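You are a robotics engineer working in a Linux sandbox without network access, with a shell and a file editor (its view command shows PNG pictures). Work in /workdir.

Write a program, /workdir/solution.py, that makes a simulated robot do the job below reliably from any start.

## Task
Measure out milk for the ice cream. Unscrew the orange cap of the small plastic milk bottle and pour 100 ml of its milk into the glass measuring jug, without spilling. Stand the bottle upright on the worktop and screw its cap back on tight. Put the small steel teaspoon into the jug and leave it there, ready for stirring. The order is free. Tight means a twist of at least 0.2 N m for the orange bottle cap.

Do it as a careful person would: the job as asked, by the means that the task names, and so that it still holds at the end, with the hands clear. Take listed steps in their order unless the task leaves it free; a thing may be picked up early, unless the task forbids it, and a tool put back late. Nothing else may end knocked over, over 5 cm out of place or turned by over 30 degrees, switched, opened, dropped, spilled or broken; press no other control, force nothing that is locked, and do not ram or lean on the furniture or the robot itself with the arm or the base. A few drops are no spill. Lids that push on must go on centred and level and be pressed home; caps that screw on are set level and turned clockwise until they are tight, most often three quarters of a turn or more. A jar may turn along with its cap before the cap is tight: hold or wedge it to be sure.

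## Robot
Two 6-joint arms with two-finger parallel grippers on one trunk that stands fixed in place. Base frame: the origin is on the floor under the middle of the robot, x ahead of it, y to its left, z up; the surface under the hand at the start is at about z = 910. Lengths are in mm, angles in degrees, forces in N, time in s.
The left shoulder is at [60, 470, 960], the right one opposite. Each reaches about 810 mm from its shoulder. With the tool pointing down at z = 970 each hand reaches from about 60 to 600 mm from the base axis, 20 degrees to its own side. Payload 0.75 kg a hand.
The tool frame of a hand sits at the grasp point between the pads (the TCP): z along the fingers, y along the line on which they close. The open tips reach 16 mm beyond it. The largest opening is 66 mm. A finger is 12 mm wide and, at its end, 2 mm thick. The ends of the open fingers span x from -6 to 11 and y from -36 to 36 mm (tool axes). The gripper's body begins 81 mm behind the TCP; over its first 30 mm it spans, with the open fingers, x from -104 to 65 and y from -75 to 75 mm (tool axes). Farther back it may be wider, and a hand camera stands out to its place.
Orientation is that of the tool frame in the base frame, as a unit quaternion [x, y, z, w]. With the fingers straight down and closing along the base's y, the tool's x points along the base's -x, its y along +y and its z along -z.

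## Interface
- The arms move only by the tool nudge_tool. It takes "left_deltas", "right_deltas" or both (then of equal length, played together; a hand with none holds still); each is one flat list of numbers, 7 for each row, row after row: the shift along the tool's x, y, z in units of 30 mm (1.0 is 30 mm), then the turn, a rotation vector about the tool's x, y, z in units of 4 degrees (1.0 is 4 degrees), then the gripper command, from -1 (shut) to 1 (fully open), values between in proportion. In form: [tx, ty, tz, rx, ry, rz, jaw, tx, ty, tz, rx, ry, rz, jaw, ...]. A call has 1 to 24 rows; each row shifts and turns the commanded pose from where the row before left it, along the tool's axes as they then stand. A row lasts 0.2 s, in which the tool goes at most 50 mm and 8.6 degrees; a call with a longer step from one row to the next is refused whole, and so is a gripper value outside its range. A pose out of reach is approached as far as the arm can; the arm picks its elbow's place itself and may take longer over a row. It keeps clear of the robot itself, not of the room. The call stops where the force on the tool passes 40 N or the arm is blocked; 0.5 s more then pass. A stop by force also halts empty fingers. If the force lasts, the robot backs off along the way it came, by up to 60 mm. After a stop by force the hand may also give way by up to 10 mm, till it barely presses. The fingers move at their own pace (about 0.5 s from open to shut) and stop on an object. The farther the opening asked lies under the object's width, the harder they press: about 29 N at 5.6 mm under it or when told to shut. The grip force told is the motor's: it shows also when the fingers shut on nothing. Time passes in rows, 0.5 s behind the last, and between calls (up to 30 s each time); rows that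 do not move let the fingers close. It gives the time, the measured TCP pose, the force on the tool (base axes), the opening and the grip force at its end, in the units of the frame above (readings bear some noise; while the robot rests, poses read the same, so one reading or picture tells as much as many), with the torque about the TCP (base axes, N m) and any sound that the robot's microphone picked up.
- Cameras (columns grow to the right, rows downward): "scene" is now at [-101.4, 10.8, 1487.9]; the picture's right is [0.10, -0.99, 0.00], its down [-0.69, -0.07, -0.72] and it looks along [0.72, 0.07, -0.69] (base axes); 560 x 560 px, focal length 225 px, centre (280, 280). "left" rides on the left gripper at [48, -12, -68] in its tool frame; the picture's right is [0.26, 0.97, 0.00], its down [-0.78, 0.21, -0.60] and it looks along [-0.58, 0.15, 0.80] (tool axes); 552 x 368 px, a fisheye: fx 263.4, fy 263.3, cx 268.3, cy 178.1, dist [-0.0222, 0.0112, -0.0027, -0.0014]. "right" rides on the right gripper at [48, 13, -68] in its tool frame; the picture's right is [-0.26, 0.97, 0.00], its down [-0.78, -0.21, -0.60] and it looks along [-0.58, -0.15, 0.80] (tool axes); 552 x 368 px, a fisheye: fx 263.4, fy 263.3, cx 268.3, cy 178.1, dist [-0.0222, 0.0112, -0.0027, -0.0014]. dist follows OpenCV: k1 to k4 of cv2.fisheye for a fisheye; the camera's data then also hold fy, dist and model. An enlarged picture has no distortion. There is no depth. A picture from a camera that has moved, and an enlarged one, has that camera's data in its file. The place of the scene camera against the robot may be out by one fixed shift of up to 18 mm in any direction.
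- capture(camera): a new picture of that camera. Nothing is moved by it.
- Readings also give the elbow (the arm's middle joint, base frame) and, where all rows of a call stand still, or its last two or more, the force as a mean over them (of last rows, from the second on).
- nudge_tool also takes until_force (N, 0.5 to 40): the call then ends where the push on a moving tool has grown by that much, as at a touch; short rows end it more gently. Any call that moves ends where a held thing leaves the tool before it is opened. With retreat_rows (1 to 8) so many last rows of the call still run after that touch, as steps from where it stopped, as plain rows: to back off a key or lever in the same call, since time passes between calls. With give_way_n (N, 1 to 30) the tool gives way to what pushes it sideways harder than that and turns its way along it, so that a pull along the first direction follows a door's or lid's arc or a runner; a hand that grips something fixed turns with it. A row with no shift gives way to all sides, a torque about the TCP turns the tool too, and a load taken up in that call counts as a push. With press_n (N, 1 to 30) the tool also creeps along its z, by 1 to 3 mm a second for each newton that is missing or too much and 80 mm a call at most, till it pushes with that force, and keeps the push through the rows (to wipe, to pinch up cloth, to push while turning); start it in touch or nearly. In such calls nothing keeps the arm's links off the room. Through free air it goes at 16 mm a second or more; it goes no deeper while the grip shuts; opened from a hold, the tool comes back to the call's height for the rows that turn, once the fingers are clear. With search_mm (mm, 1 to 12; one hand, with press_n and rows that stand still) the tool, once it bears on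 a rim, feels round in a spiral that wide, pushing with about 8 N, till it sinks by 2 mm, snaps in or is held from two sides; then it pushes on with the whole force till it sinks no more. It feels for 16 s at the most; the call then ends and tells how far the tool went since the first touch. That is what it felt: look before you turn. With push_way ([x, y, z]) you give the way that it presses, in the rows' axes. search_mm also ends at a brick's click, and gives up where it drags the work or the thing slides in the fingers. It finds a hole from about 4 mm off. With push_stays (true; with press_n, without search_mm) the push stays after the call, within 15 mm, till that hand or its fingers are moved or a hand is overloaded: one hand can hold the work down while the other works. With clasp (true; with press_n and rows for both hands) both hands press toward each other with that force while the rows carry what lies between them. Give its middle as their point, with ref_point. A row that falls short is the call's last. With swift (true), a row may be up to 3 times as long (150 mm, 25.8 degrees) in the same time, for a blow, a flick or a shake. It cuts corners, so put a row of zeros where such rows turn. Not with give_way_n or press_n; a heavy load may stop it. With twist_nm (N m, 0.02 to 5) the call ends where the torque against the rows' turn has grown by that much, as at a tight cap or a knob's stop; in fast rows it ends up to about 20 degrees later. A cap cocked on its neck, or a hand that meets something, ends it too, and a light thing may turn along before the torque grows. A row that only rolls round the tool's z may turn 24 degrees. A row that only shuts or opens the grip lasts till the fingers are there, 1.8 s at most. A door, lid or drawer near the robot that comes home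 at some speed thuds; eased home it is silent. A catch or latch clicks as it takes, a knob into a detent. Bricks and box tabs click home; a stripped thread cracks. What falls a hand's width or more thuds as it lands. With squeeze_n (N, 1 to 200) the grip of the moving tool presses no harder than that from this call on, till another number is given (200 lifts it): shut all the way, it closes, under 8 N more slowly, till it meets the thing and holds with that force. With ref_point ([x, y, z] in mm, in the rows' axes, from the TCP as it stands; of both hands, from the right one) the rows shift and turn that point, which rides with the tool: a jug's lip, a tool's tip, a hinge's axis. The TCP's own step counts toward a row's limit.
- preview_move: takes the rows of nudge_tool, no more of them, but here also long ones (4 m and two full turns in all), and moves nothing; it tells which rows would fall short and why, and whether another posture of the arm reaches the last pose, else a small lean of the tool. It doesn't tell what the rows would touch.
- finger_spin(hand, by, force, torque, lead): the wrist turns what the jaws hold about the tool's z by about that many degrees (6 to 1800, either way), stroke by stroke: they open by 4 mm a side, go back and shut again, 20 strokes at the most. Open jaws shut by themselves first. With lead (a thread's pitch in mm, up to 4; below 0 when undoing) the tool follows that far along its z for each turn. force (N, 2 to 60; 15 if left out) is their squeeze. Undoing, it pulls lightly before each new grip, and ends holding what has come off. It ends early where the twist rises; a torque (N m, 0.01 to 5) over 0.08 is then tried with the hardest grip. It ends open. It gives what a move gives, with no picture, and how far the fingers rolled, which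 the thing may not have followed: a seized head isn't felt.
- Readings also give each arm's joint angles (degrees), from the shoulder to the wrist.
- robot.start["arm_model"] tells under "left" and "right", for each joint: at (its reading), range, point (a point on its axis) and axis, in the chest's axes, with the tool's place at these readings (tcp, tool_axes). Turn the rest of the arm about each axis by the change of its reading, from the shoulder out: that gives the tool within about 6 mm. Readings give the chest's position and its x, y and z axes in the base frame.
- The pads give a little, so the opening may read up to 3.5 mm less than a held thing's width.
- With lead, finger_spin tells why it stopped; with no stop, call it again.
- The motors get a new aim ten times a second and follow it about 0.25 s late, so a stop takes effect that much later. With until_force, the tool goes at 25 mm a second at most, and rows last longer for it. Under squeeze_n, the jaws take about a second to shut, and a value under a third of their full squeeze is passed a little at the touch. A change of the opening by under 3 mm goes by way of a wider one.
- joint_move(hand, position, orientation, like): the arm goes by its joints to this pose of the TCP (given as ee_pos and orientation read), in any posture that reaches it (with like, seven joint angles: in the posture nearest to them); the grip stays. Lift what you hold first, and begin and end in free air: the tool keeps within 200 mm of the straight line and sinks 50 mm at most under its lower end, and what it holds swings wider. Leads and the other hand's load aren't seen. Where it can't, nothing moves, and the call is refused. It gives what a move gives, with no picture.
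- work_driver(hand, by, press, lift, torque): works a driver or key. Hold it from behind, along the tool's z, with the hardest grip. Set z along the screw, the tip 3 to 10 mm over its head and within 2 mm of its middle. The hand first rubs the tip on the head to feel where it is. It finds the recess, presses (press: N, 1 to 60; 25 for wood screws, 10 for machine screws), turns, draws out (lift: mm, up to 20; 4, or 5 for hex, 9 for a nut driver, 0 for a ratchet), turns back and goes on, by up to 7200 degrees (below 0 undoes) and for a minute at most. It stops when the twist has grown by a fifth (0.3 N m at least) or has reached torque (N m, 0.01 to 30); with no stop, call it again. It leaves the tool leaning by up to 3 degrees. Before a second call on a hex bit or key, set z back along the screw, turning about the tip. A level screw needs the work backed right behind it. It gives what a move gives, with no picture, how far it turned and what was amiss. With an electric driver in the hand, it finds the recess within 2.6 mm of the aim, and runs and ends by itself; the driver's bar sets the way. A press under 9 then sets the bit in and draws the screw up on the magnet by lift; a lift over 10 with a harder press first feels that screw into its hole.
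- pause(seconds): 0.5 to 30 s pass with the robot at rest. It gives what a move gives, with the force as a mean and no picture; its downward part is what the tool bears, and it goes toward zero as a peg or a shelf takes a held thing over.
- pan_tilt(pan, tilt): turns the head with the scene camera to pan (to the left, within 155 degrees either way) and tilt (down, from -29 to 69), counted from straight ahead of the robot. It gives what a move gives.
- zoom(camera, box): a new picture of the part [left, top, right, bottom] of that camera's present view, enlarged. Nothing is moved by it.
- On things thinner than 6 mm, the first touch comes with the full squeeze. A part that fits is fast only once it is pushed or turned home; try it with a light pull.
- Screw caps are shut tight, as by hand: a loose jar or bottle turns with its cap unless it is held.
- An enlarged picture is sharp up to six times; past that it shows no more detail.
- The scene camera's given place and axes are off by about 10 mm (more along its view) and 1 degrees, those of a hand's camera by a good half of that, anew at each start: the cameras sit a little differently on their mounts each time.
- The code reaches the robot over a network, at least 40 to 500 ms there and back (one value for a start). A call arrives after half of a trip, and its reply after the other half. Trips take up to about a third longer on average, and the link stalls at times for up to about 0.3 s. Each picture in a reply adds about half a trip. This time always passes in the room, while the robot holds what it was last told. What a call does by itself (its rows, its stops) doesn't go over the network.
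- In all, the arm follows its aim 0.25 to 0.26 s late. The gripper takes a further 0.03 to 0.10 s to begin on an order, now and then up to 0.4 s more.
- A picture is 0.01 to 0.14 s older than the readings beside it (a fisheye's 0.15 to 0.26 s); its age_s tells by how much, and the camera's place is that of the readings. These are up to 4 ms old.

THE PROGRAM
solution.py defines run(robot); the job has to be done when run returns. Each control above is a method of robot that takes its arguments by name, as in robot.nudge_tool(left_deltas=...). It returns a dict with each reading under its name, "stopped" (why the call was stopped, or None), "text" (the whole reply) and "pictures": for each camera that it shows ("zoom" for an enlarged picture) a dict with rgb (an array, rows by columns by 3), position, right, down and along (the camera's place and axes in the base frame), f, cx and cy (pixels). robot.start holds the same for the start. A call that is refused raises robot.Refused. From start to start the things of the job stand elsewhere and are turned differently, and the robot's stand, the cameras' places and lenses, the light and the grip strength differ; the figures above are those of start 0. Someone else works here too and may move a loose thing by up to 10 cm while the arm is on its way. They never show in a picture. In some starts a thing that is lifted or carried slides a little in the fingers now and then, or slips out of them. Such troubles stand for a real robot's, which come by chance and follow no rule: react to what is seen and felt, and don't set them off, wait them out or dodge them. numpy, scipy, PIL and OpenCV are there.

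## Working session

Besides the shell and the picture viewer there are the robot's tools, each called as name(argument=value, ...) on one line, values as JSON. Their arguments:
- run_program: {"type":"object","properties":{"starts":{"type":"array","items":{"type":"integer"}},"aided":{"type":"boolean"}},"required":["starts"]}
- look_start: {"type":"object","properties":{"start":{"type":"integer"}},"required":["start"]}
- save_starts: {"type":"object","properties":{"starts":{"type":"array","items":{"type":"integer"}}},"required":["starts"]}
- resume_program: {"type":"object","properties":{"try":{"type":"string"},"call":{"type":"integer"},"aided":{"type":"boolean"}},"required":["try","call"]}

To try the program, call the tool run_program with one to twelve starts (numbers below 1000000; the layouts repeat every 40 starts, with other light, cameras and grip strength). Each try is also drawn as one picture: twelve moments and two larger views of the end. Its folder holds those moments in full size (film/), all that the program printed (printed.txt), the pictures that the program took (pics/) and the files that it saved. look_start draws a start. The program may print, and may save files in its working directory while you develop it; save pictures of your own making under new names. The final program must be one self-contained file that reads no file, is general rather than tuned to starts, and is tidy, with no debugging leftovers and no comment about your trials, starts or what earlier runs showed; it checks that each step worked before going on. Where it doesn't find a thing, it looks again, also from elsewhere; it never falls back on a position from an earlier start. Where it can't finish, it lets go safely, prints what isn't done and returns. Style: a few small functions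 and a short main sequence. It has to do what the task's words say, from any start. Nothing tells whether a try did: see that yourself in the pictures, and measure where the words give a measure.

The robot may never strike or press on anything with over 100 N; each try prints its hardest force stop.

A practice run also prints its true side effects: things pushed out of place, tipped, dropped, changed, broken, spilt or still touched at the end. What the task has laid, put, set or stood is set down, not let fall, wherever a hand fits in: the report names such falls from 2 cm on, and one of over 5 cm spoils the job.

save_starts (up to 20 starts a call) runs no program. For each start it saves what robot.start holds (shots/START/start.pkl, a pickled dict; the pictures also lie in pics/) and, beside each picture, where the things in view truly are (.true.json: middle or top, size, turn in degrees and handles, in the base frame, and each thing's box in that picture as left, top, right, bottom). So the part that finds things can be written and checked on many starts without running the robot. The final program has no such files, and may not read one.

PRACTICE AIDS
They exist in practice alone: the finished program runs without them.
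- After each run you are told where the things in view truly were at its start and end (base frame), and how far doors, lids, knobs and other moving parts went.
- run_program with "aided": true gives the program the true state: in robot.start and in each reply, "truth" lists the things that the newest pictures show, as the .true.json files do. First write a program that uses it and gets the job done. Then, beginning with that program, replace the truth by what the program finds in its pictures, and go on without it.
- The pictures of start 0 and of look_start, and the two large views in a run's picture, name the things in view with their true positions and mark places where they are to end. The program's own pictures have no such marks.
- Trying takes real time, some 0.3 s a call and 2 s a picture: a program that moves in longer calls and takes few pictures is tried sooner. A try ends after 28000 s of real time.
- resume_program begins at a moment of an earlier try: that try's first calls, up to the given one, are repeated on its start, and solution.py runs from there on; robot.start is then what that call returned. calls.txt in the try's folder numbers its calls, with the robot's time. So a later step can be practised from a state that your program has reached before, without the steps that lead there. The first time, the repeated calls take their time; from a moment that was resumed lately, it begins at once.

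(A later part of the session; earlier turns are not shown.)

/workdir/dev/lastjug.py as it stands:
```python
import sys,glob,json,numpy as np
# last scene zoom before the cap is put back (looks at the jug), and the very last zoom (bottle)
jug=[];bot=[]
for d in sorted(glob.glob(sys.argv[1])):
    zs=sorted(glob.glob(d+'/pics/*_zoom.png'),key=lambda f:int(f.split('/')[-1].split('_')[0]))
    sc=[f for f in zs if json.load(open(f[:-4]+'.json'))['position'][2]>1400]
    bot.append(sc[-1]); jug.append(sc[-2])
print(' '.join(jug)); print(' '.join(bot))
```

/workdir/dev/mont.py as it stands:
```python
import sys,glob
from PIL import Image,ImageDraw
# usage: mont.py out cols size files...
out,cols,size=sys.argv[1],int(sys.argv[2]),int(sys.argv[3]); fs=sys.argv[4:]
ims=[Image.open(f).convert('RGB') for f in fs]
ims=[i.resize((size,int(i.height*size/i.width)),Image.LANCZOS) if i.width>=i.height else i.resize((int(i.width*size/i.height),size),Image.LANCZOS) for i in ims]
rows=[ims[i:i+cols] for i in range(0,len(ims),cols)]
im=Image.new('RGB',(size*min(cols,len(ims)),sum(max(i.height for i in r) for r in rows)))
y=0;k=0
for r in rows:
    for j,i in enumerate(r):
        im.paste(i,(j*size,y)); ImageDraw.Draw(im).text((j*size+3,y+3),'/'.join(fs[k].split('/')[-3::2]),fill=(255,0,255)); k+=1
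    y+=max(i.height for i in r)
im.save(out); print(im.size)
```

View /tmp/jugs.png

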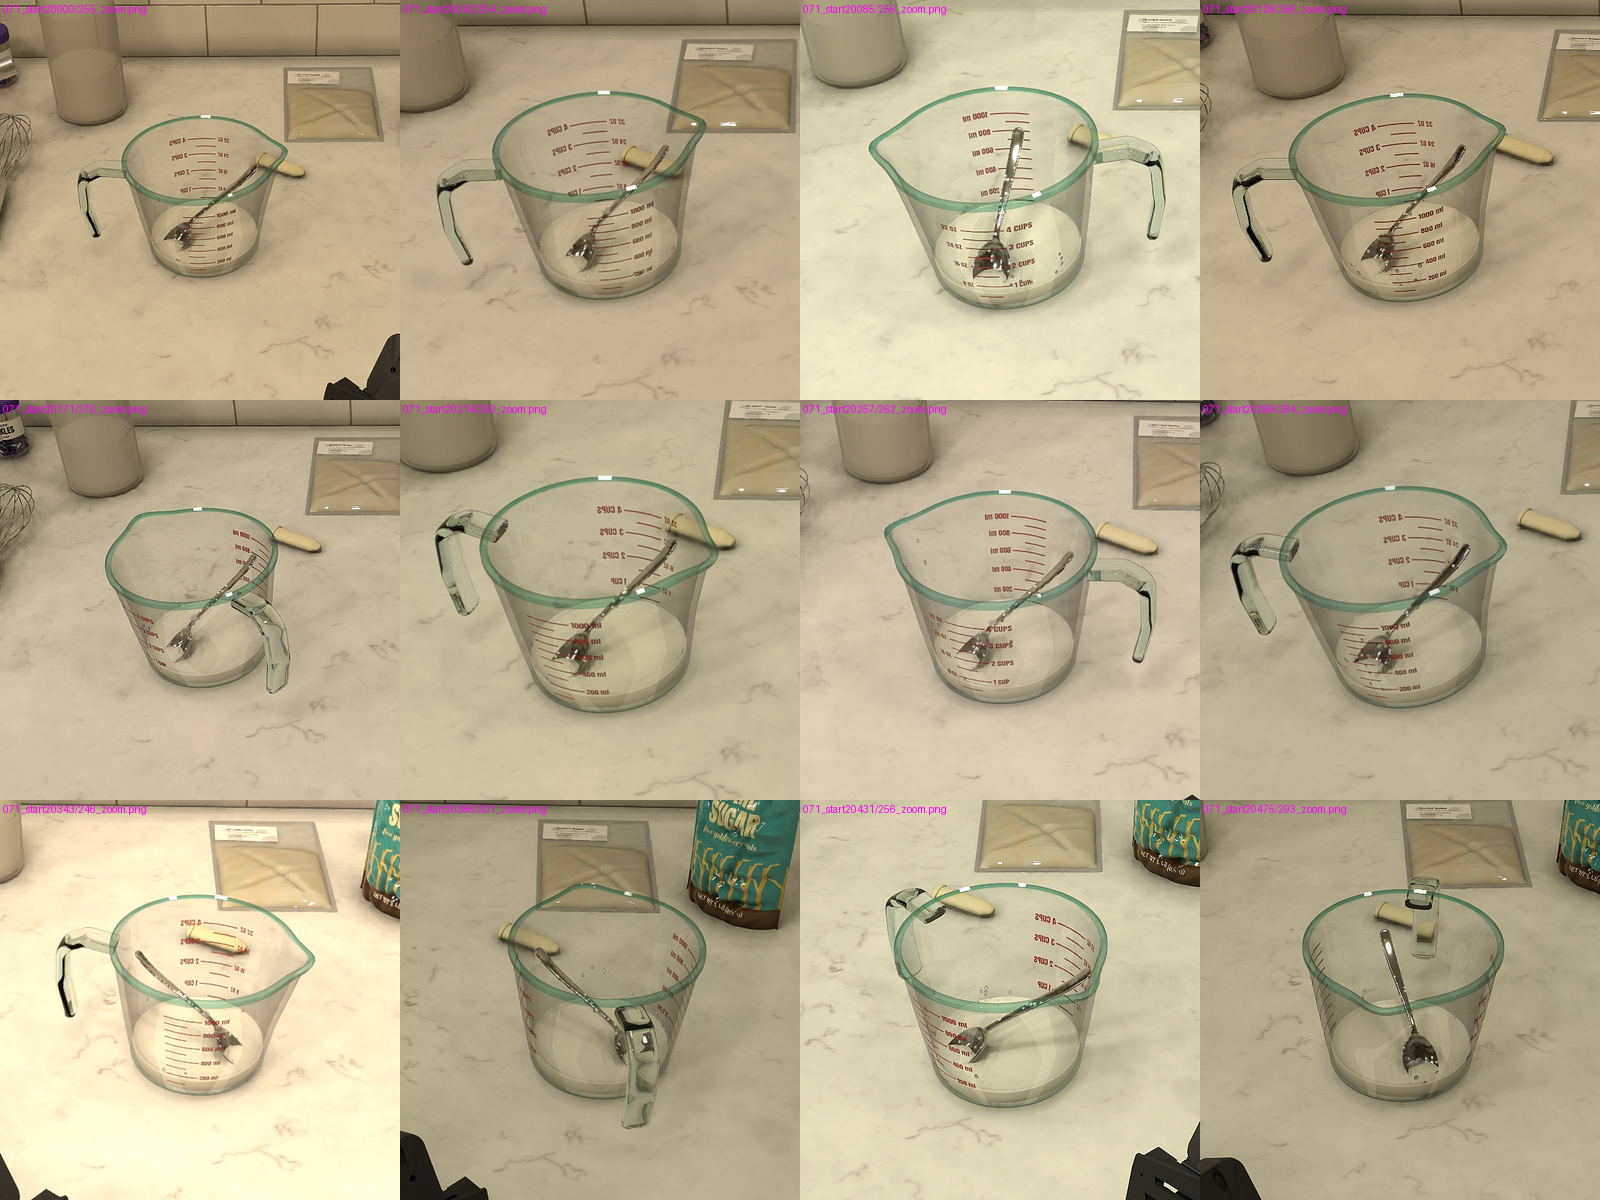

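View /tmp/bots.png

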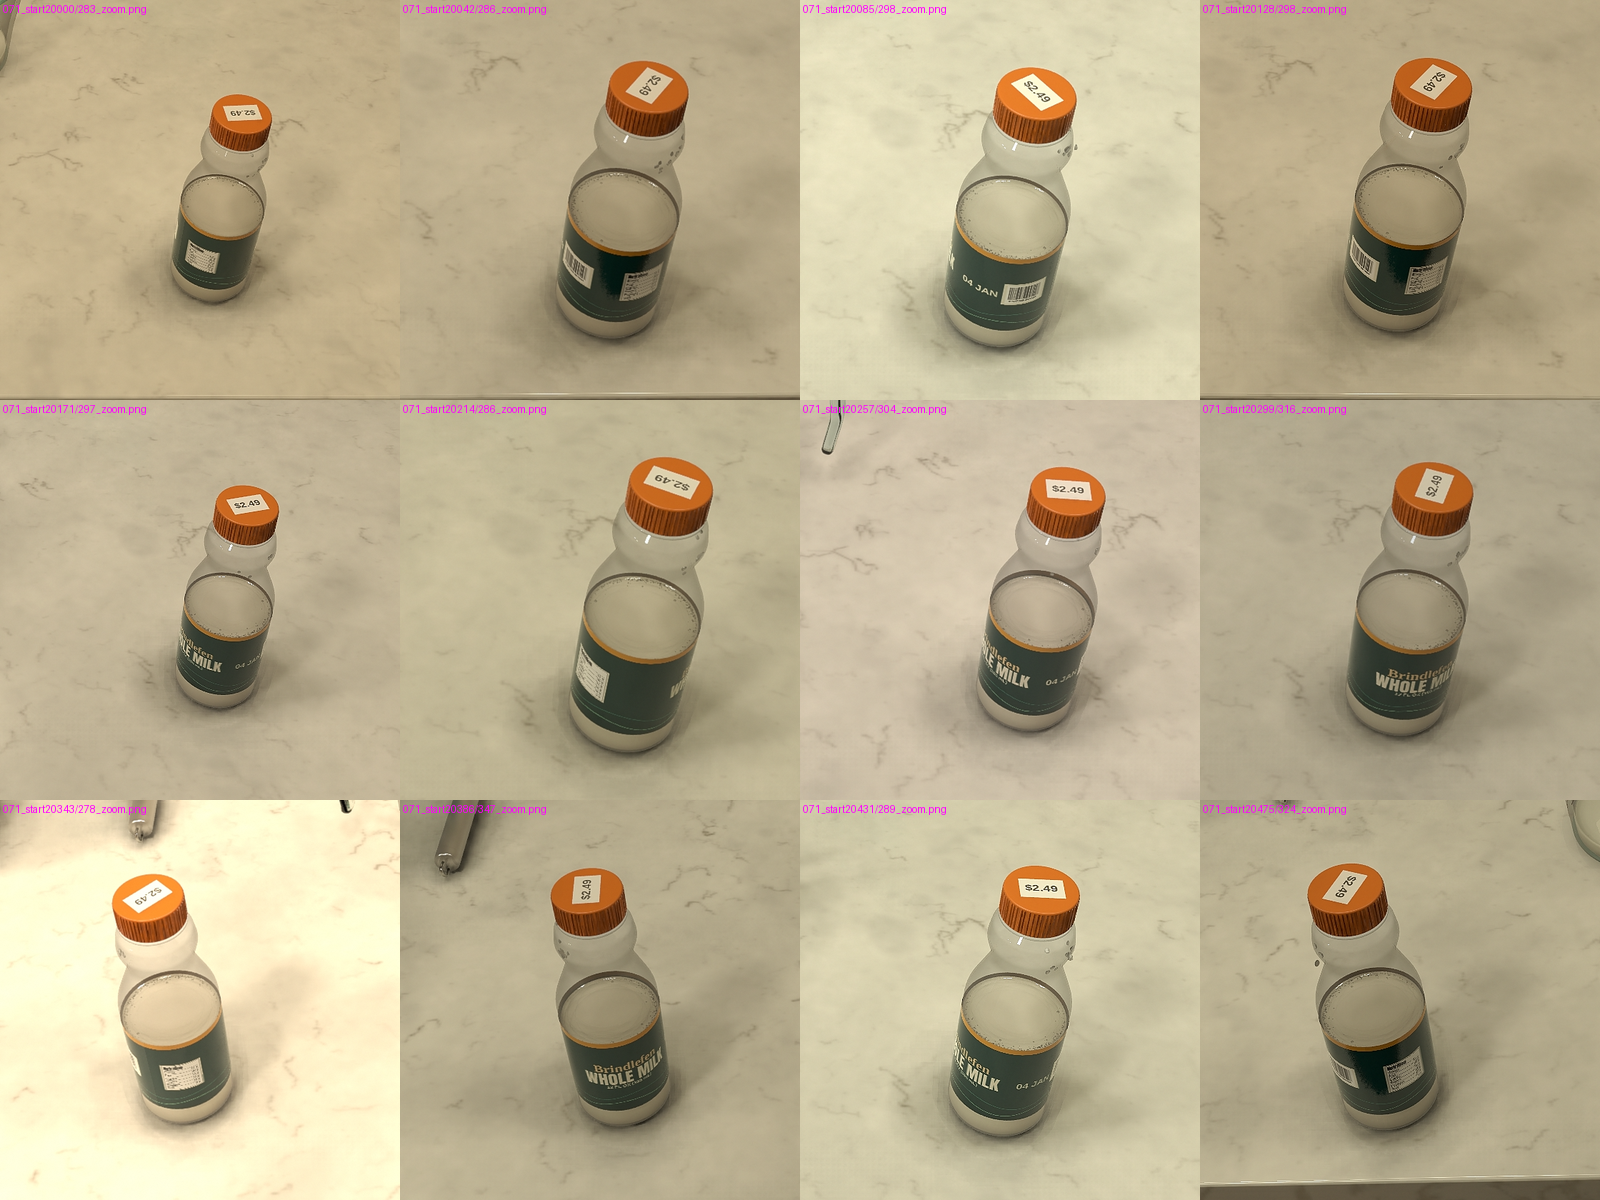

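run_program(starts=[30001,30044,30090,30133,30176,30218,30260,30302,30344,30389,30433,30478])

```text
start 30001: the program ran to its end; ended at 430 s after 280 calls; force stops 0; side effects: none; picture: runs/072_start30001/film.png
truly, at the start (base frame, mm): small milk bottle middle [538.0, -357.0, 1000.0], turned 29.0 degrees; glass measuring jug middle [589.0, -43.0, 968.0], turned -93.0 degrees; teaspoon middle [406.0, 71.0, 917.0], turned 154.0 degrees; orange bottle cap middle [538.0, -357.0, 1085.0], turned 29.0 degrees; steel pot middle [661.0, 416.0, 1000.0], turned -64.0 degrees; black pot trivet middle [620.0, 500.0, 919.0], turned -90.0 degrees; top left drawer unit drawer middle [472.0, 572.0, 779.0], slid to 0.0 (shut 0.0, open 475.0); short wooden spoon middle [610.0, 662.0, 918.0], turned 0.0 degrees
truly, at the end (base frame, mm): small milk bottle middle [355.0, 143.0, 1000.0], turned 80.0 degrees; glass measuring jug middle [580.0, -38.0, 968.0], turned -93.0 degrees; quartz worktop top [630.0, -90.0, 910.0], turned -90.0 degrees; teaspoon middle [585.0, -62.0, 957.0], turned 152.0 degrees; orange bottle cap middle [355.0, 143.0, 1085.0], turned 123.0 degrees; steel pot middle [661.0, 416.0, 1000.0], turned -64.0 degrees; black pot trivet middle [620.0, 500.0, 919.0], turned -90.0 degrees; top left drawer unit drawer middle [472.0, 572.0, 779.0], slid to 0.0 (shut 0.0, open 475.0)
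truly, parts that move: top left drawer unit drawer slides from 0 (shut) to 475 (open) mm: 0 at the start, 0 to 0 on the way, 0 at the end; left base cupboard door turns from 0 (shut) to 108 (open) degrees: 0 at the start, 0 to 0 on the way, 0 at the end; top right drawer unit drawer slides from 0 (shut) to 475 (open) mm: 0 at the start, 0 to 0 on the way, 0 at the end; kitchen scale tare button slides from 0 (shut) to 2 (open) mm: -0 at the start, -0 to -0 on the way, -0 at the end
Trying again, as the teaspoon was not in the fingers.
The jug holds 101 ml.
All done.

start 30044: the program ran to its end; ended at 544 s after 309 calls; force stops 0; side effects: none; picture: runs/072_start30044/film.png
truly, at the start (base frame, mm): small milk bottle middle [535.0, -99.0, 1000.0], turned 155.0 degrees; glass measuring jug middle [576.0, 231.0, 968.0], turned -77.0 degrees; teaspoon middle [392.0, 191.0, 917.0], turned -177.0 degrees; top right drawer unit drawer middle [472.0, -506.0, 779.0], slid to 0.0 (shut 0.0, open 475.0); orange bottle cap middle [535.0, -99.0, 1085.0], turned 155.0 degrees
truly, at the end (base frame, mm): small milk bottle middle [369.0, -139.0, 1000.0], turned 164.0 degrees; glass measuring jug middle [526.0, 164.0, 968.0], turned -73.0 degrees; teaspoon middle [542.0, 148.0, 958.0], turned 165.0 degrees; orange bottle cap middle [369.0, -139.0, 1085.0], turned -145.0 degrees; top right drawer unit drawer middle [472.0, -506.0, 779.0], slid to 0.0 (shut 0.0, open 475.0)
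truly, parts that move: top right drawer unit drawer slides from 0 (shut) to 475 (open) mm: 0 at the start, 0 to 0 on the way, 0 at the end; right base cupboard door turns from 0 (shut) to 108 (open) degrees: 0 at the start, 0 to 0 on the way, 0 at the end
Trying again, as the teaspoon was not in the fingers.
The jug holds 96 ml.
All done.

start 30090: the program ran to its end; ended at 393 s after 241 calls; force stops 0; side effects: none; picture: runs/072_start30090/film.png
truly, at the start (base frame, mm): small milk bottle middle [446.0, -112.0, 1000.0], turned -41.0 degrees; glass measuring jug middle [517.0, 120.0, 968.0], turned -13.0 degrees; quartz worktop top [630.0, -40.0, 910.0], turned -90.0 degrees; teaspoon middle [302.0, 77.0, 917.0], turned -20.0 degrees; steel pot middle [661.0, 466.0, 1000.0], turned -64.0 degrees; orange bottle cap middle [446.0, -112.0, 1085.0], turned -41.0 degrees; black pot trivet middle [620.0, 550.0, 919.0], turned -90.0 degrees; top left drawer unit drawer middle [472.0, 622.0, 779.0], slid to 0.0 (shut 0.0, open 475.0)
truly, at the end (base frame, mm): small milk bottle middle [363.0, -146.0, 1000.0], turned -31.0 degrees; glass measuring jug middle [517.0, 120.0, 968.0], turned -13.0 degrees; quartz worktop top [630.0, -40.0, 910.0], turned -90.0 degrees; teaspoon middle [541.0, 109.0, 958.0], turned 117.0 degrees; orange bottle cap middle [363.0, -146.0, 1085.0], turned 17.0 degrees; steel pot middle [661.0, 466.0, 1000.0], turned -64.0 degrees
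truly, parts that move: top left drawer unit drawer slides from 0 (shut) to 475 (open) mm: 0 at the start, 0 to 0 on the way, 0 at the end; left base cupboard door turns from 0 (shut) to 108 (open) degrees: 0 at the start, 0 to 0 on the way, 0 at the end
The jug holds 98 ml.
All done.

start 30133: the program ran to its end; ended at 508 s after 253 calls; force stops 0; side effects: none; picture: runs/072_start30133/film.png
truly, at the start (base frame, mm): small milk bottle middle [490.0, -119.0, 1000.0], turned -40.0 degrees; glass measuring jug middle [613.0, 58.0, 968.0], turned -104.0 degrees; quartz worktop top [630.0, -40.0, 910.0], turned -90.0 degrees; teaspoon middle [438.0, 11.0, 917.0], turned 45.0 degrees; steel pot middle [661.0, 466.0, 1000.0], turned -64.0 degrees; orange bottle cap middle [490.0, -119.0, 1085.0], turned -40.0 degrees; top left drawer unit drawer middle [472.0, 622.0, 779.0], slid to 0.0 (shut 0.0, open 475.0)
truly, at the end (base frame, mm): small milk bottle middle [364.0, -146.0, 1000.0], turned -32.0 degrees; glass measuring jug middle [608.0, 62.0, 968.0], turned -101.0 degrees; quartz worktop top [630.0, -40.0, 910.0], turned -90.0 degrees; teaspoon middle [603.0, 30.0, 957.0], turned 128.0 degrees; orange bottle cap middle [364.0, -146.0, 1085.0], turned 17.0 degrees; steel pot middle [661.0, 466.0, 1000.0], turned -64.0 degrees; top left drawer unit drawer middle [472.0, 622.0, 779.0], slid to 0.0 (shut 0.0, open 475.0)
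truly, parts that move: top left drawer unit drawer slides from 0 (shut) to 475 (open) mm: 0 at the start, 0 to 0 on the way, 0 at the end; kitchen scale tare button slides from 0 (shut) to 2 (open) mm: -0 at the start, -0 to -0 on the way, -0 at the end
The jug holds 96 ml.
All done.

start 30176: the program ran to its end; ended at 480 s after 254 calls; force stops 0; side effects: none; picture: runs/072_start30176/film.png
truly, at the start (base frame, mm): small milk bottle middle [516.0, -76.0, 1000.0], turned 176.0 degrees; glass measuring jug middle [622.0, 151.0, 968.0], turned -92.0 degrees; quartz worktop top [630.0, 60.0, 910.0], turned -90.0 degrees; teaspoon middle [310.0, 92.0, 917.0], turned 167.0 degrees; steel pot middle [661.0, 566.0, 1000.0], turned -64.0 degrees; black pot trivet middle [620.0, 650.0, 919.0], turned -90.0 degrees; top right drawer unit drawer middle [472.0, -606.0, 779.0], slid to 0.0 (shut 0.0, open 475.0)
truly, at the end (base frame, mm): small milk bottle middle [340.0, -138.0, 1000.0], turned -170.0 degrees; glass measuring jug middle [622.0, 151.0, 968.0], turned -92.0 degrees; quartz worktop top [630.0, 60.0, 910.0], turned -90.0 degrees; teaspoon middle [626.0, 123.0, 957.0], turned 129.0 degrees; orange bottle cap middle [340.0, -138.0, 1085.0], turned -120.0 degrees; steel pot middle [661.0, 566.0, 1000.0], turned -64.0 degrees; top right drawer unit drawer middle [472.0, -606.0, 779.0], slid to 0.0 (shut 0.0, open 475.0); black pot trivet middle [620.0, 650.0, 919.0], turned -90.0 degrees
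truly, parts that move: top right drawer unit drawer slides from 0 (shut) to 475 (open) mm: 0 at the start, 0 to 0 on the way, 0 at the end; left base cupboard door turns from 0 (shut) to 108 (open) degrees: 0 at the start, 0 to 0 on the way, 0 at the end
Trying again, as the hand did not see the teaspoon.
The jug holds 101 ml.
All done.

start 30218: the program ran to its end; ended at 477 s after 242 calls; force stops 0; side effects: none; picture: runs/072_start30218/film.png
truly, at the start (base frame, mm): small milk bottle middle [502.0, -117.0, 1000.0], turned 131.0 degrees; glass measuring jug middle [622.0, 113.0, 968.0], turned 91.0 degrees; quartz worktop top [630.0, -40.0, 910.0], turned -90.0 degrees; teaspoon middle [398.0, 198.0, 917.0], turned -78.0 degrees; steel pot middle [661.0, 466.0, 1000.0], turned -64.0 degrees; orange bottle cap middle [502.0, -117.0, 1085.0], turned 131.0 degrees; top left drawer unit drawer middle [472.0, 622.0, 779.0], slid to 0.0 (shut 0.0, open 475.0)
truly, at the end (base frame, mm): small milk bottle middle [359.0, -141.0, 1000.0], turned 147.0 degrees; glass measuring jug middle [622.0, 113.0, 968.0], turned 91.0 degrees; quartz worktop top [630.0, -40.0, 910.0], turned -90.0 degrees; teaspoon middle [628.0, 135.0, 957.0], turned 133.0 degrees; orange bottle cap middle [359.0, -141.0, 1085.0], turned -166.0 degrees; steel pot middle [661.0, 466.0, 1000.0], turned -64.0 degrees
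truly, parts that move: top left drawer unit drawer slides from 0 (shut) to 475 (open) mm: 0 at the start, 0 to 0 on the way, 0 at the end; left base cupboard door turns from 0 (shut) to 108 (open) degrees: 0 at the start, 0 to 0 on the way, 0 at the end
The jug holds 100 ml.
All done.

start 30260: the program ran to its end; ended at 1182 s after 803 calls; force stops 0; side effects: none; picture: runs/072_start30260/film.png
truly, at the start (base frame, mm): small milk bottle middle [589.0, -282.0, 1000.0], turned -108.0 degrees; glass measuring jug middle [577.0, -5.0, 968.0], turned 179.0 degrees; quartz worktop top [630.0, -40.0, 910.0], turned -90.0 degrees; teaspoon middle [387.0, 203.0, 917.0], turned 107.0 degrees; orange bottle cap middle [589.0, -282.0, 1085.0], turned -108.0 degrees; steel pot middle [661.0, 466.0, 1000.0], turned -64.0 degrees; top left drawer unit drawer middle [472.0, 622.0, 779.0], slid to 0.0 (shut 0.0, open 475.0)
truly, at the end (base frame, mm): small milk bottle middle [278.0, 138.0, 1000.0], turned -86.0 degrees; glass measuring jug middle [576.0, -5.0, 968.0], turned 179.0 degrees; quartz worktop top [630.0, -40.0, 910.0], turned -90.0 degrees; orange bottle cap middle [354.0, 288.0, 919.0], turned -118.0 degrees; steel pot middle [661.0, 466.0, 1000.0], turned -64.0 degrees; black pot trivet middle [620.0, 550.0, 919.0], turned -90.0 degrees; top left drawer unit drawer middle [472.0, 622.0, 779.0], slid to 0.0 (shut 0.0, open 475.0)
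truly, parts that move: top left drawer unit drawer slides from 0 (shut) to 475 (open) mm: 0 at the start, 0 to 0 on the way, 0 at the end; left base cupboard door turns from 0 (shut) to 108 (open) degrees: 0 at the start, 0 to 0 on the way, 0 at the end
Trying again, as the bottle slid in the fingers.
The jug holds 102 ml.
Trying again, as the bottle's neck was not seen.
Trying again, as the bottle's neck was not seen.
Trying again, as the bottle's neck was not seen.
Trying again, as the bottle's neck was not seen.
Trying again, as the bottle's neck was not seen.
Trying again, as the bottle's neck was not found.
Giving up, as the bottle's neck was not seen.
Not done: screw the cap back on.

start 30302: the program ran to its end; ended at 439 s after 276 calls; force stops 0; side effects: none; picture: runs/072_start30302/film.png
truly, at the start (base frame, mm): small milk bottle middle [475.0, -77.0, 1000.0], turned 58.0 degrees; glass measuring jug middle [613.0, 235.0, 968.0], turned 175.0 degrees; quartz worktop top [630.0, 60.0, 910.0], turned -90.0 degrees; teaspoon middle [514.0, 82.0, 917.0], turned -2.0 degrees; steel pot middle [661.0, 566.0, 1000.0], turned -64.0 degrees; black pot trivet middle [620.0, 650.0, 919.0], turned -90.0 degrees; orange bottle cap middle [475.0, -77.0, 1085.0], turned 58.0 degrees; top right drawer unit drawer middle [472.0, -606.0, 779.0], slid to 0.0 (shut 0.0, open 475.0)
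truly, at the end (base frame, mm): small milk bottle middle [342.0, -144.0, 1000.0], turned 94.0 degrees; glass measuring jug middle [613.0, 235.0, 968.0], turned 175.0 degrees; quartz worktop top [630.0, 60.0, 910.0], turned -90.0 degrees; teaspoon middle [591.0, 230.0, 957.0], turned 134.0 degrees; orange bottle cap middle [342.0, -144.0, 1085.0], turned 144.0 degrees; steel pot middle [661.0, 566.0, 1000.0], turned -64.0 degrees; top right drawer unit drawer middle [472.0, -606.0, 779.0], slid to 0.0 (shut 0.0, open 475.0); black pot trivet middle [620.0, 650.0, 919.0], turned -90.0 degrees
truly, parts that move: top right drawer unit drawer slides from 0 (shut) to 475 (open) mm: 0 at the start, 0 to 0 on the way, 0 at the end
Trying again, as the bottle slid in the fingers.
Trying again, as the bottle slid in the fingers.
The jug holds 99 ml.
All done.

start 30344: the program ran to its end; ended at 405 s after 251 calls; force stops 0; side effects: none; picture: runs/072_start30344/film.png
truly, at the start (base frame, mm): small milk bottle middle [620.0, -242.0, 1000.0], turned 85.0 degrees; glass measuring jug middle [501.0, 93.0, 968.0], turned 86.0 degrees; quartz worktop top [630.0, -40.0, 910.0], turned -90.0 degrees; teaspoon middle [354.0, 188.0, 917.0], turned -110.0 degrees; steel pot middle [661.0, 466.0, 1000.0], turned -64.0 degrees; orange bottle cap middle [620.0, -242.0, 1085.0], turned 85.0 degrees; black pot trivet middle [620.0, 550.0, 919.0], turned -90.0 degrees; top left drawer unit drawer middle [472.0, 622.0, 779.0], slid to 0.0 (shut 0.0, open 475.0)
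truly, at the end (base frame, mm): small milk bottle middle [345.0, -144.0, 1000.0], turned 115.0 degrees; glass measuring jug middle [501.0, 93.0, 968.0], turned 86.0 degrees; quartz worktop top [630.0, -40.0, 910.0], turned -90.0 degrees; teaspoon middle [506.0, 112.0, 958.0], turned 120.0 degrees; orange bottle cap middle [345.0, -144.0, 1085.0], turned 163.0 degrees; steel pot middle [661.0, 466.0, 1000.0], turned -64.0 degrees; black pot trivet middle [620.0, 550.0, 919.0], turned -90.0 degrees
truly, parts that move: top left drawer unit drawer slides from 0 (shut) to 475 (open) mm: 0 at the start, 0 to 0 on the way, 0 at the end; left base cupboard door turns from 0 (shut) to 108 (open) degrees: 0 at the start, 0 to 0 on the way, 0 at the end; kitchen scale tare button slides from 0 (shut) to 2 (open) mm: -0 at the start, -0 to -0 on the way, -0 at the end
The jug holds 96 ml.
All done.

start 30389: the program ran to its end; ended at 444 s after 254 calls; force stops 0; side effects: none; picture: runs/072_start30389/film.png
truly, at the start (base frame, mm): small milk bottle middle [533.0, -95.0, 1000.0], turned -76.0 degrees; glass measuring jug middle [572.0, 207.0, 968.0], turned -49.0 degrees; quartz worktop top [630.0, 160.0, 910.0], turned -90.0 degrees; teaspoon middle [339.0, 243.0, 917.0], turned -139.0 degrees; top right drawer unit drawer middle [472.0, -506.0, 779.0], slid to 0.0 (shut 0.0, open 475.0); orange bottle cap middle [533.0, -95.0, 1085.0], turned -76.0 degrees
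truly, at the end (base frame, mm): small milk bottle middle [359.0, -144.0, 1000.0], turned -61.0 degrees; glass measuring jug middle [572.0, 207.0, 968.0], turned -49.0 degrees; teaspoon middle [594.0, 189.0, 957.0], turned 175.0 degrees; orange bottle cap middle [359.0, -144.0, 1085.0], turned -10.0 degrees; top right drawer unit drawer middle [472.0, -506.0, 779.0], slid to 0.0 (shut 0.0, open 475.0)
truly, parts that move: top right drawer unit drawer slides from 0 (shut) to 475 (open) mm: 0 at the start, 0 to 0 on the way, 0 at the end; left base cupboard door turns from 0 (shut) to 108 (open) degrees: 0 at the start, 0 to 0 on the way, 0 at the end
The jug holds 102 ml.
All done.

start 30433: the program ran to its end; ended at 448 s after 257 calls; force stops 0; side effects: none; picture: runs/072_start30433/film.png
truly, at the start (base frame, mm): small milk bottle middle [592.0, -264.0, 1000.0], turned -154.0 degrees; glass measuring jug middle [611.0, 29.0, 968.0], turned 100.0 degrees; quartz worktop top [630.0, -90.0, 910.0], turned -90.0 degrees; teaspoon middle [336.0, -18.0, 917.0], turned -115.0 degrees; orange bottle cap middle [592.0, -264.0, 1085.0], turned -154.0 degrees; steel pot middle [661.0, 416.0, 1000.0], turned -64.0 degrees; top left drawer unit drawer middle [472.0, 572.0, 779.0], slid to 0.0 (shut 0.0, open 475.0)
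truly, at the end (base frame, mm): small milk bottle middle [341.0, -142.0, 1000.0], turned -125.0 degrees; glass measuring jug middle [611.0, 29.0, 968.0], turned 100.0 degrees; quartz worktop top [630.0, -90.0, 910.0], turned -90.0 degrees; teaspoon middle [610.0, 48.0, 957.0], turned 122.0 degrees; orange bottle cap middle [341.0, -142.0, 1085.0], turned -76.0 degrees; steel pot middle [661.0, 416.0, 1000.0], turned -64.0 degrees; top left drawer unit drawer middle [472.0, 572.0, 779.0], slid to 0.0 (shut 0.0, open 475.0)
truly, parts that move: top left drawer unit drawer slides from 0 (shut) to 475 (open) mm: 0 at the start, 0 to 0 on the way, 0 at the end; left base cupboard door turns from 0 (shut) to 108 (open) degrees: 0 at the start, 0 to 0 on the way, 0 at the end; kitchen scale tare button slides from 0 (shut) to 2 (open) mm: -0 at the start, -0 to -0 on the way, -0 at the end
The jug holds 103 ml.
All done.

start 30478: the program ran to its end; ended at 399 s after 256 calls; force stops 0; side effects: none; picture: runs/072_start30478/film.png
truly, at the start (base frame, mm): small milk bottle middle [581.0, -225.0, 1000.0], turned -161.0 degrees; glass measuring jug middle [577.0, 50.0, 968.0], turned -149.0 degrees; quartz worktop top [630.0, -40.0, 910.0], turned -90.0 degrees; teaspoon middle [359.0, 172.0, 917.0], turned -12.0 degrees; orange bottle cap middle [581.0, -225.0, 1085.0], turned -161.0 degrees; steel pot middle [661.0, 466.0, 1000.0], turned -64.0 degrees; top left drawer unit drawer middle [472.0, 622.0, 779.0], slid to 0.0 (shut 0.0, open 475.0)
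truly, at the end (base frame, mm): small milk bottle middle [370.0, -149.0, 1000.0], turned -136.0 degrees; glass measuring jug middle [577.0, 50.0, 968.0], turned -149.0 degrees; quartz worktop top [630.0, -40.0, 910.0], turned -90.0 degrees; teaspoon middle [560.0, 33.0, 957.0], turned 120.0 degrees; orange bottle cap middle [370.0, -149.0, 1085.0], turned -91.0 degrees; steel pot middle [661.0, 466.0, 1000.0], turned -64.0 degrees; black pot trivet middle [620.0, 550.0, 919.0], turned -90.0 degrees; top left drawer unit drawer middle [472.0, 622.0, 779.0], slid to 0.0 (shut 0.0, open 475.0)
truly, parts that move: top left drawer unit drawer slides from 0 (shut) to 475 (open) mm: 0 at the start, 0 to 0 on the way, 0 at the end; left base cupboard door turns from 0 (shut) to 108 (open) degrees: 0 at the start, 0 to 0 on the way, 0 at the end; kitchen scale tare button slides from 0 (shut) to 2 (open) mm: -0 at the start, -0 to -0 on the way, -0 at the end
The jug holds 97 ml.
All done.
```

View /workdir/runs/072_start30260/film.png

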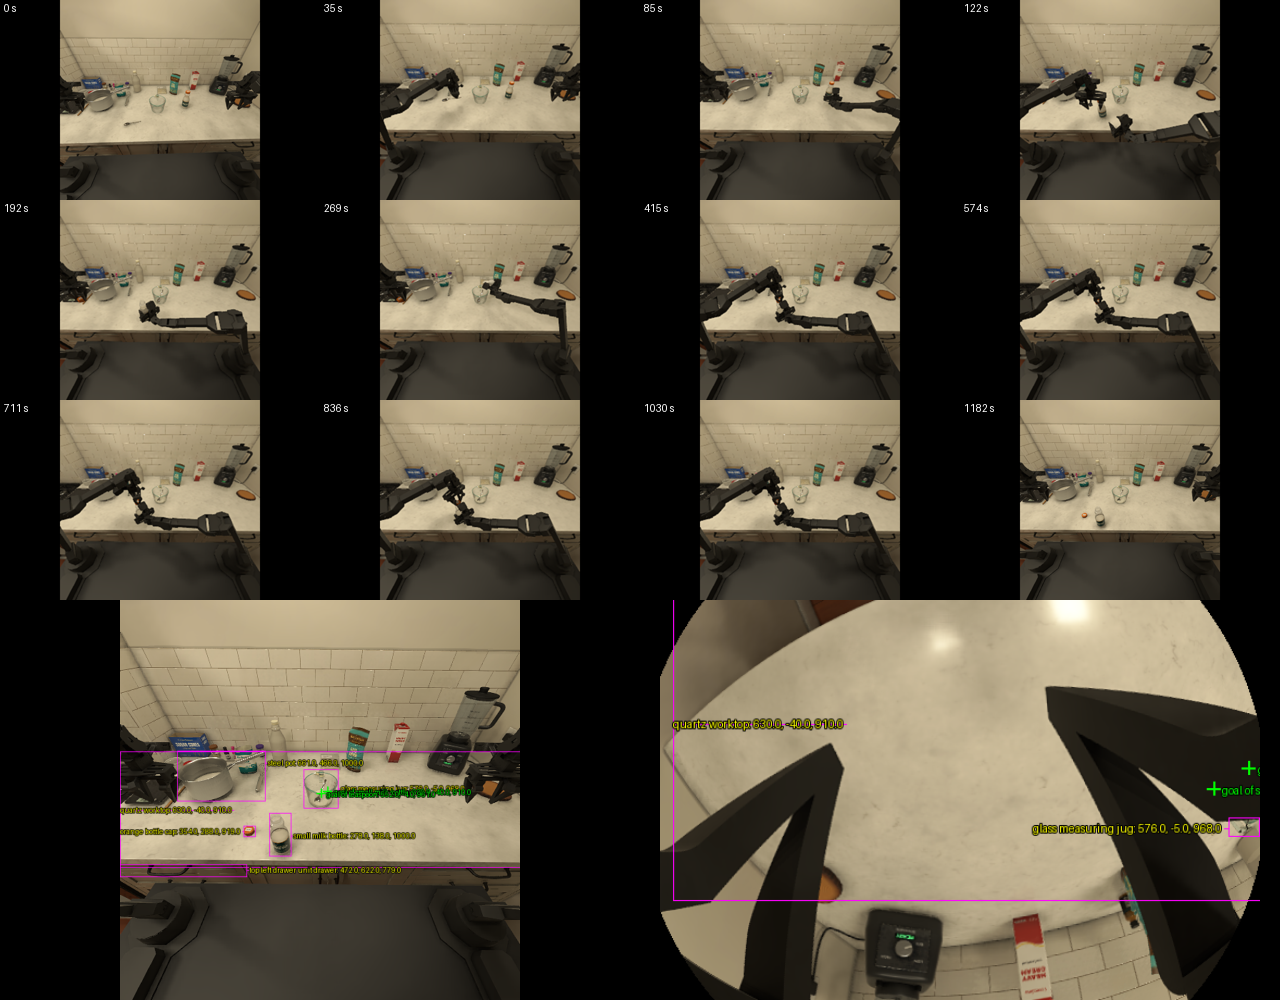

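```bash
cd /workdir; ls runs/072_start30260 ; wc -l runs/072_start30260/calls.txt; sed -n 225,330p runs/072_start30260/calls.txt | cut -c1-110; ls runs/072_start30260/pics | sed -n '150,215p' | tr '\n' ' '
```

```text
calls.txt
film
film.png
pics
printed.txt
solution.py
803 runs/072_start30260/calls.txt
225 356.6 s nudge_tool
226 357.4 s nudge_tool
227 358.2 s nudge_tool
228 359.0 s nudge_tool
229 361.1 s nudge_tool
230 362.6 s nudge_tool
231 363.0 s capture
232 363.2 s zoom
233 368.0 s nudge_tool
234 369.0 s nudge_tool
235 369.4 s capture
236 370.0 s zoom
237 371.5 s nudge_tool
238 373.2 s nudge_tool
239 373.6 s capture
240 373.9 s zoom
241 375.0 s nudge_tool
242 376.6 s nudge_tool
243 377.0 s capture
244 377.3 s zoom
245 379.0 s nudge_tool
246 380.3 s nudge_tool
247 381.9 s nudge_tool
248 383.5 s nudge_tool
249 384.0 s capture
250 384.3 s zoom
251 385.4 s nudge_tool
252 387.0 s nudge_tool
253 387.5 s capture
254 387.8 s zoom
255 388.9 s nudge_tool
256 390.6 s nudge_tool
257 391.0 s capture
258 391.3 s zoom
259 393.0 s nudge_tool
260 394.2 s nudge_tool
261 395.8 s nudge_tool
262 397.5 s nudge_tool
263 397.9 s capture
264 398.2 s zoom
265 399.3 s nudge_tool
266 400.9 s nudge_tool
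267 401.3 s capture
268 401.6 s zoom
269 402.7 s nudge_tool
270 404.4 s nudge_tool
271 404.8 s capture
272 405.1 s zoom
273 406.2 s nudge_tool
274 408.1 s nudge_tool
275 408.5 s capture
276 408.8 s zoom
277 410.5 s nudge_tool
278 411.7 s nudge_tool
279 413.3 s nudge_tool
280 415.0 s nudge_tool
281 415.4 s capture
282 415.7 s zoom
283 416.8 s nudge_tool
284 418.4 s nudge_tool
285 418.8 s capture
286 419.1 s zoom
287 420.9 s nudge_tool
288 422.1 s nudge_tool
289 427.6 s nudge_tool
290 429.9 s nudge_tool
291 435.3 s nudge_tool
292 440.8 s nudge_tool
293 441.8 s nudge_tool
294 443.1 s nudge_tool
295 444.7 s nudge_tool
296 445.1 s capture
297 445.4 s zoom
298 446.6 s nudge_tool
299 448.3 s nudge_tool
300 448.7 s capture
301 448.9 s zoom
302 450.1 s nudge_tool
303 451.7 s nudge_tool
304 452.1 s capture
305 452.4 s zoom
306 454.4 s nudge_tool
307 455.8 s nudge_tool
308 457.4 s nudge_tool
309 457.9 s capture
310 458.2 s zoom
311 459.3 s nudge_tool
312 461.0 s nudge_tool
313 461.4 s capture
314 461.7 s zoom
315 462.9 s nudge_tool
316 464.6 s nudge_tool
317 465.0 s capture
318 465.3 s zoom
319 467.6 s nudge_tool
320 468.8 s nudge_tool
321 474.7 s nudge_tool
322 477.0 s nudge_tool
323 482.5 s nudge_tool
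324 487.9 s nudge_tool
325 488.9 s nudge_tool
326 490.2 s nudge_tool
327 491.8 s nudge_tool
328 492.2 s capture
329 492.5 s zoom
330 493.6 s nudge_tool
242_right.png 248_zoom.json 248_zoom.png 249_right.json 249_right.png 255_zoom.json 255_zoom.png 259_right.json 259_right.png 269_right.json 269_right.png 270_zoom.json 270_zoom.png 273_left.json 273_left.png 274_zoom.json 274_zoom.png 277_left.json 277_left.png 279_zoom.json 279_zoom.png 282_left.json 282_left.png 283_zoom.json 283_zoom.png 288_left.json 288_left.png 289_zoom.json 289_zoom.png 292_left.json 292_left.png 293_zoom.json 293_zoom.png 296_left.json 296_left.png 297_zoom.json 297_zoom.png 303_left.json 303_left.png 304_zoom.json 304_zoom.png 307_left.json 307_left.png 308_zoom.json 308_zoom.png 311_left.json 311_left.png 312_zoom.json 312_zoom.png 315_left.json 315_left.png 316_zoom.json 316_zoom.png 322_left.json 322_left.png 323_zoom.json 323_zoom.png 326_left.json 326_left.png 327_zoom.json 327_zoom.png 338_left.json 338_left.png 339_zoom.json 339_zoom.png 342_left.json 
```

```bash
cd /workdir && python3 dev/lastjug.py 'runs/072_*' > /tmp/l.txt; python3 dev/mont.py /tmp/jugs.png 4 400 $(sed -n 1p /tmp/l.txt); python3 dev/mont.py /tmp/bottles.png 4 400 $(sed -n 2p /tmp/l.txt); cat /tmp/l.txt; ls runs/072_start30044 runs/072_start30044/film; cat runs/072_start30044/printed.txt
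```

```text
(1600, 1200)
(1600, 1200)
runs/072_start30001/pics/281_zoom.png runs/072_start30044/pics/322_zoom.png runs/072_start30090/pics/253_zoom.png runs/072_start30133/pics/260_zoom.png runs/072_start30176/pics/268_zoom.png runs/072_start30218/pics/255_zoom.png runs/072_start30260/pics/255_zoom.png runs/072_start30302/pics/283_zoom.png runs/072_start30344/pics/263_zoom.png runs/072_start30389/pics/264_zoom.png runs/072_start30433/pics/266_zoom.png runs/072_start30478/pics/260_zoom.png
runs/072_start30001/pics/321_zoom.png runs/072_start30044/pics/353_zoom.png runs/072_start30090/pics/281_zoom.png runs/072_start30133/pics/296_zoom.png runs/072_start30176/pics/296_zoom.png runs/072_start30218/pics/283_zoom.png runs/072_start30260/pics/270_zoom.png runs/072_start30302/pics/319_zoom.png runs/072_start30344/pics/290_zoom.png runs/072_start30389/pics/296_zoom.png runs/072_start30433/pics/298_zoom.png runs/072_start30478/pics/296_zoom.png
runs/072_start30044:
calls.txt
film
film.png
pics
printed.txt
solution.py

runs/072_start30044/film:
00_0s.png
01_21s.png
02_42s.png
03_77s.png
04_103s.png
05_131s.png
06_170s.png
07_213s.png
08_272s.png
09_363s.png
10_452s.png
11_544s.png
Trying again, as the teaspoon was not in the fingers.
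The jug holds 96 ml.
All done.
```

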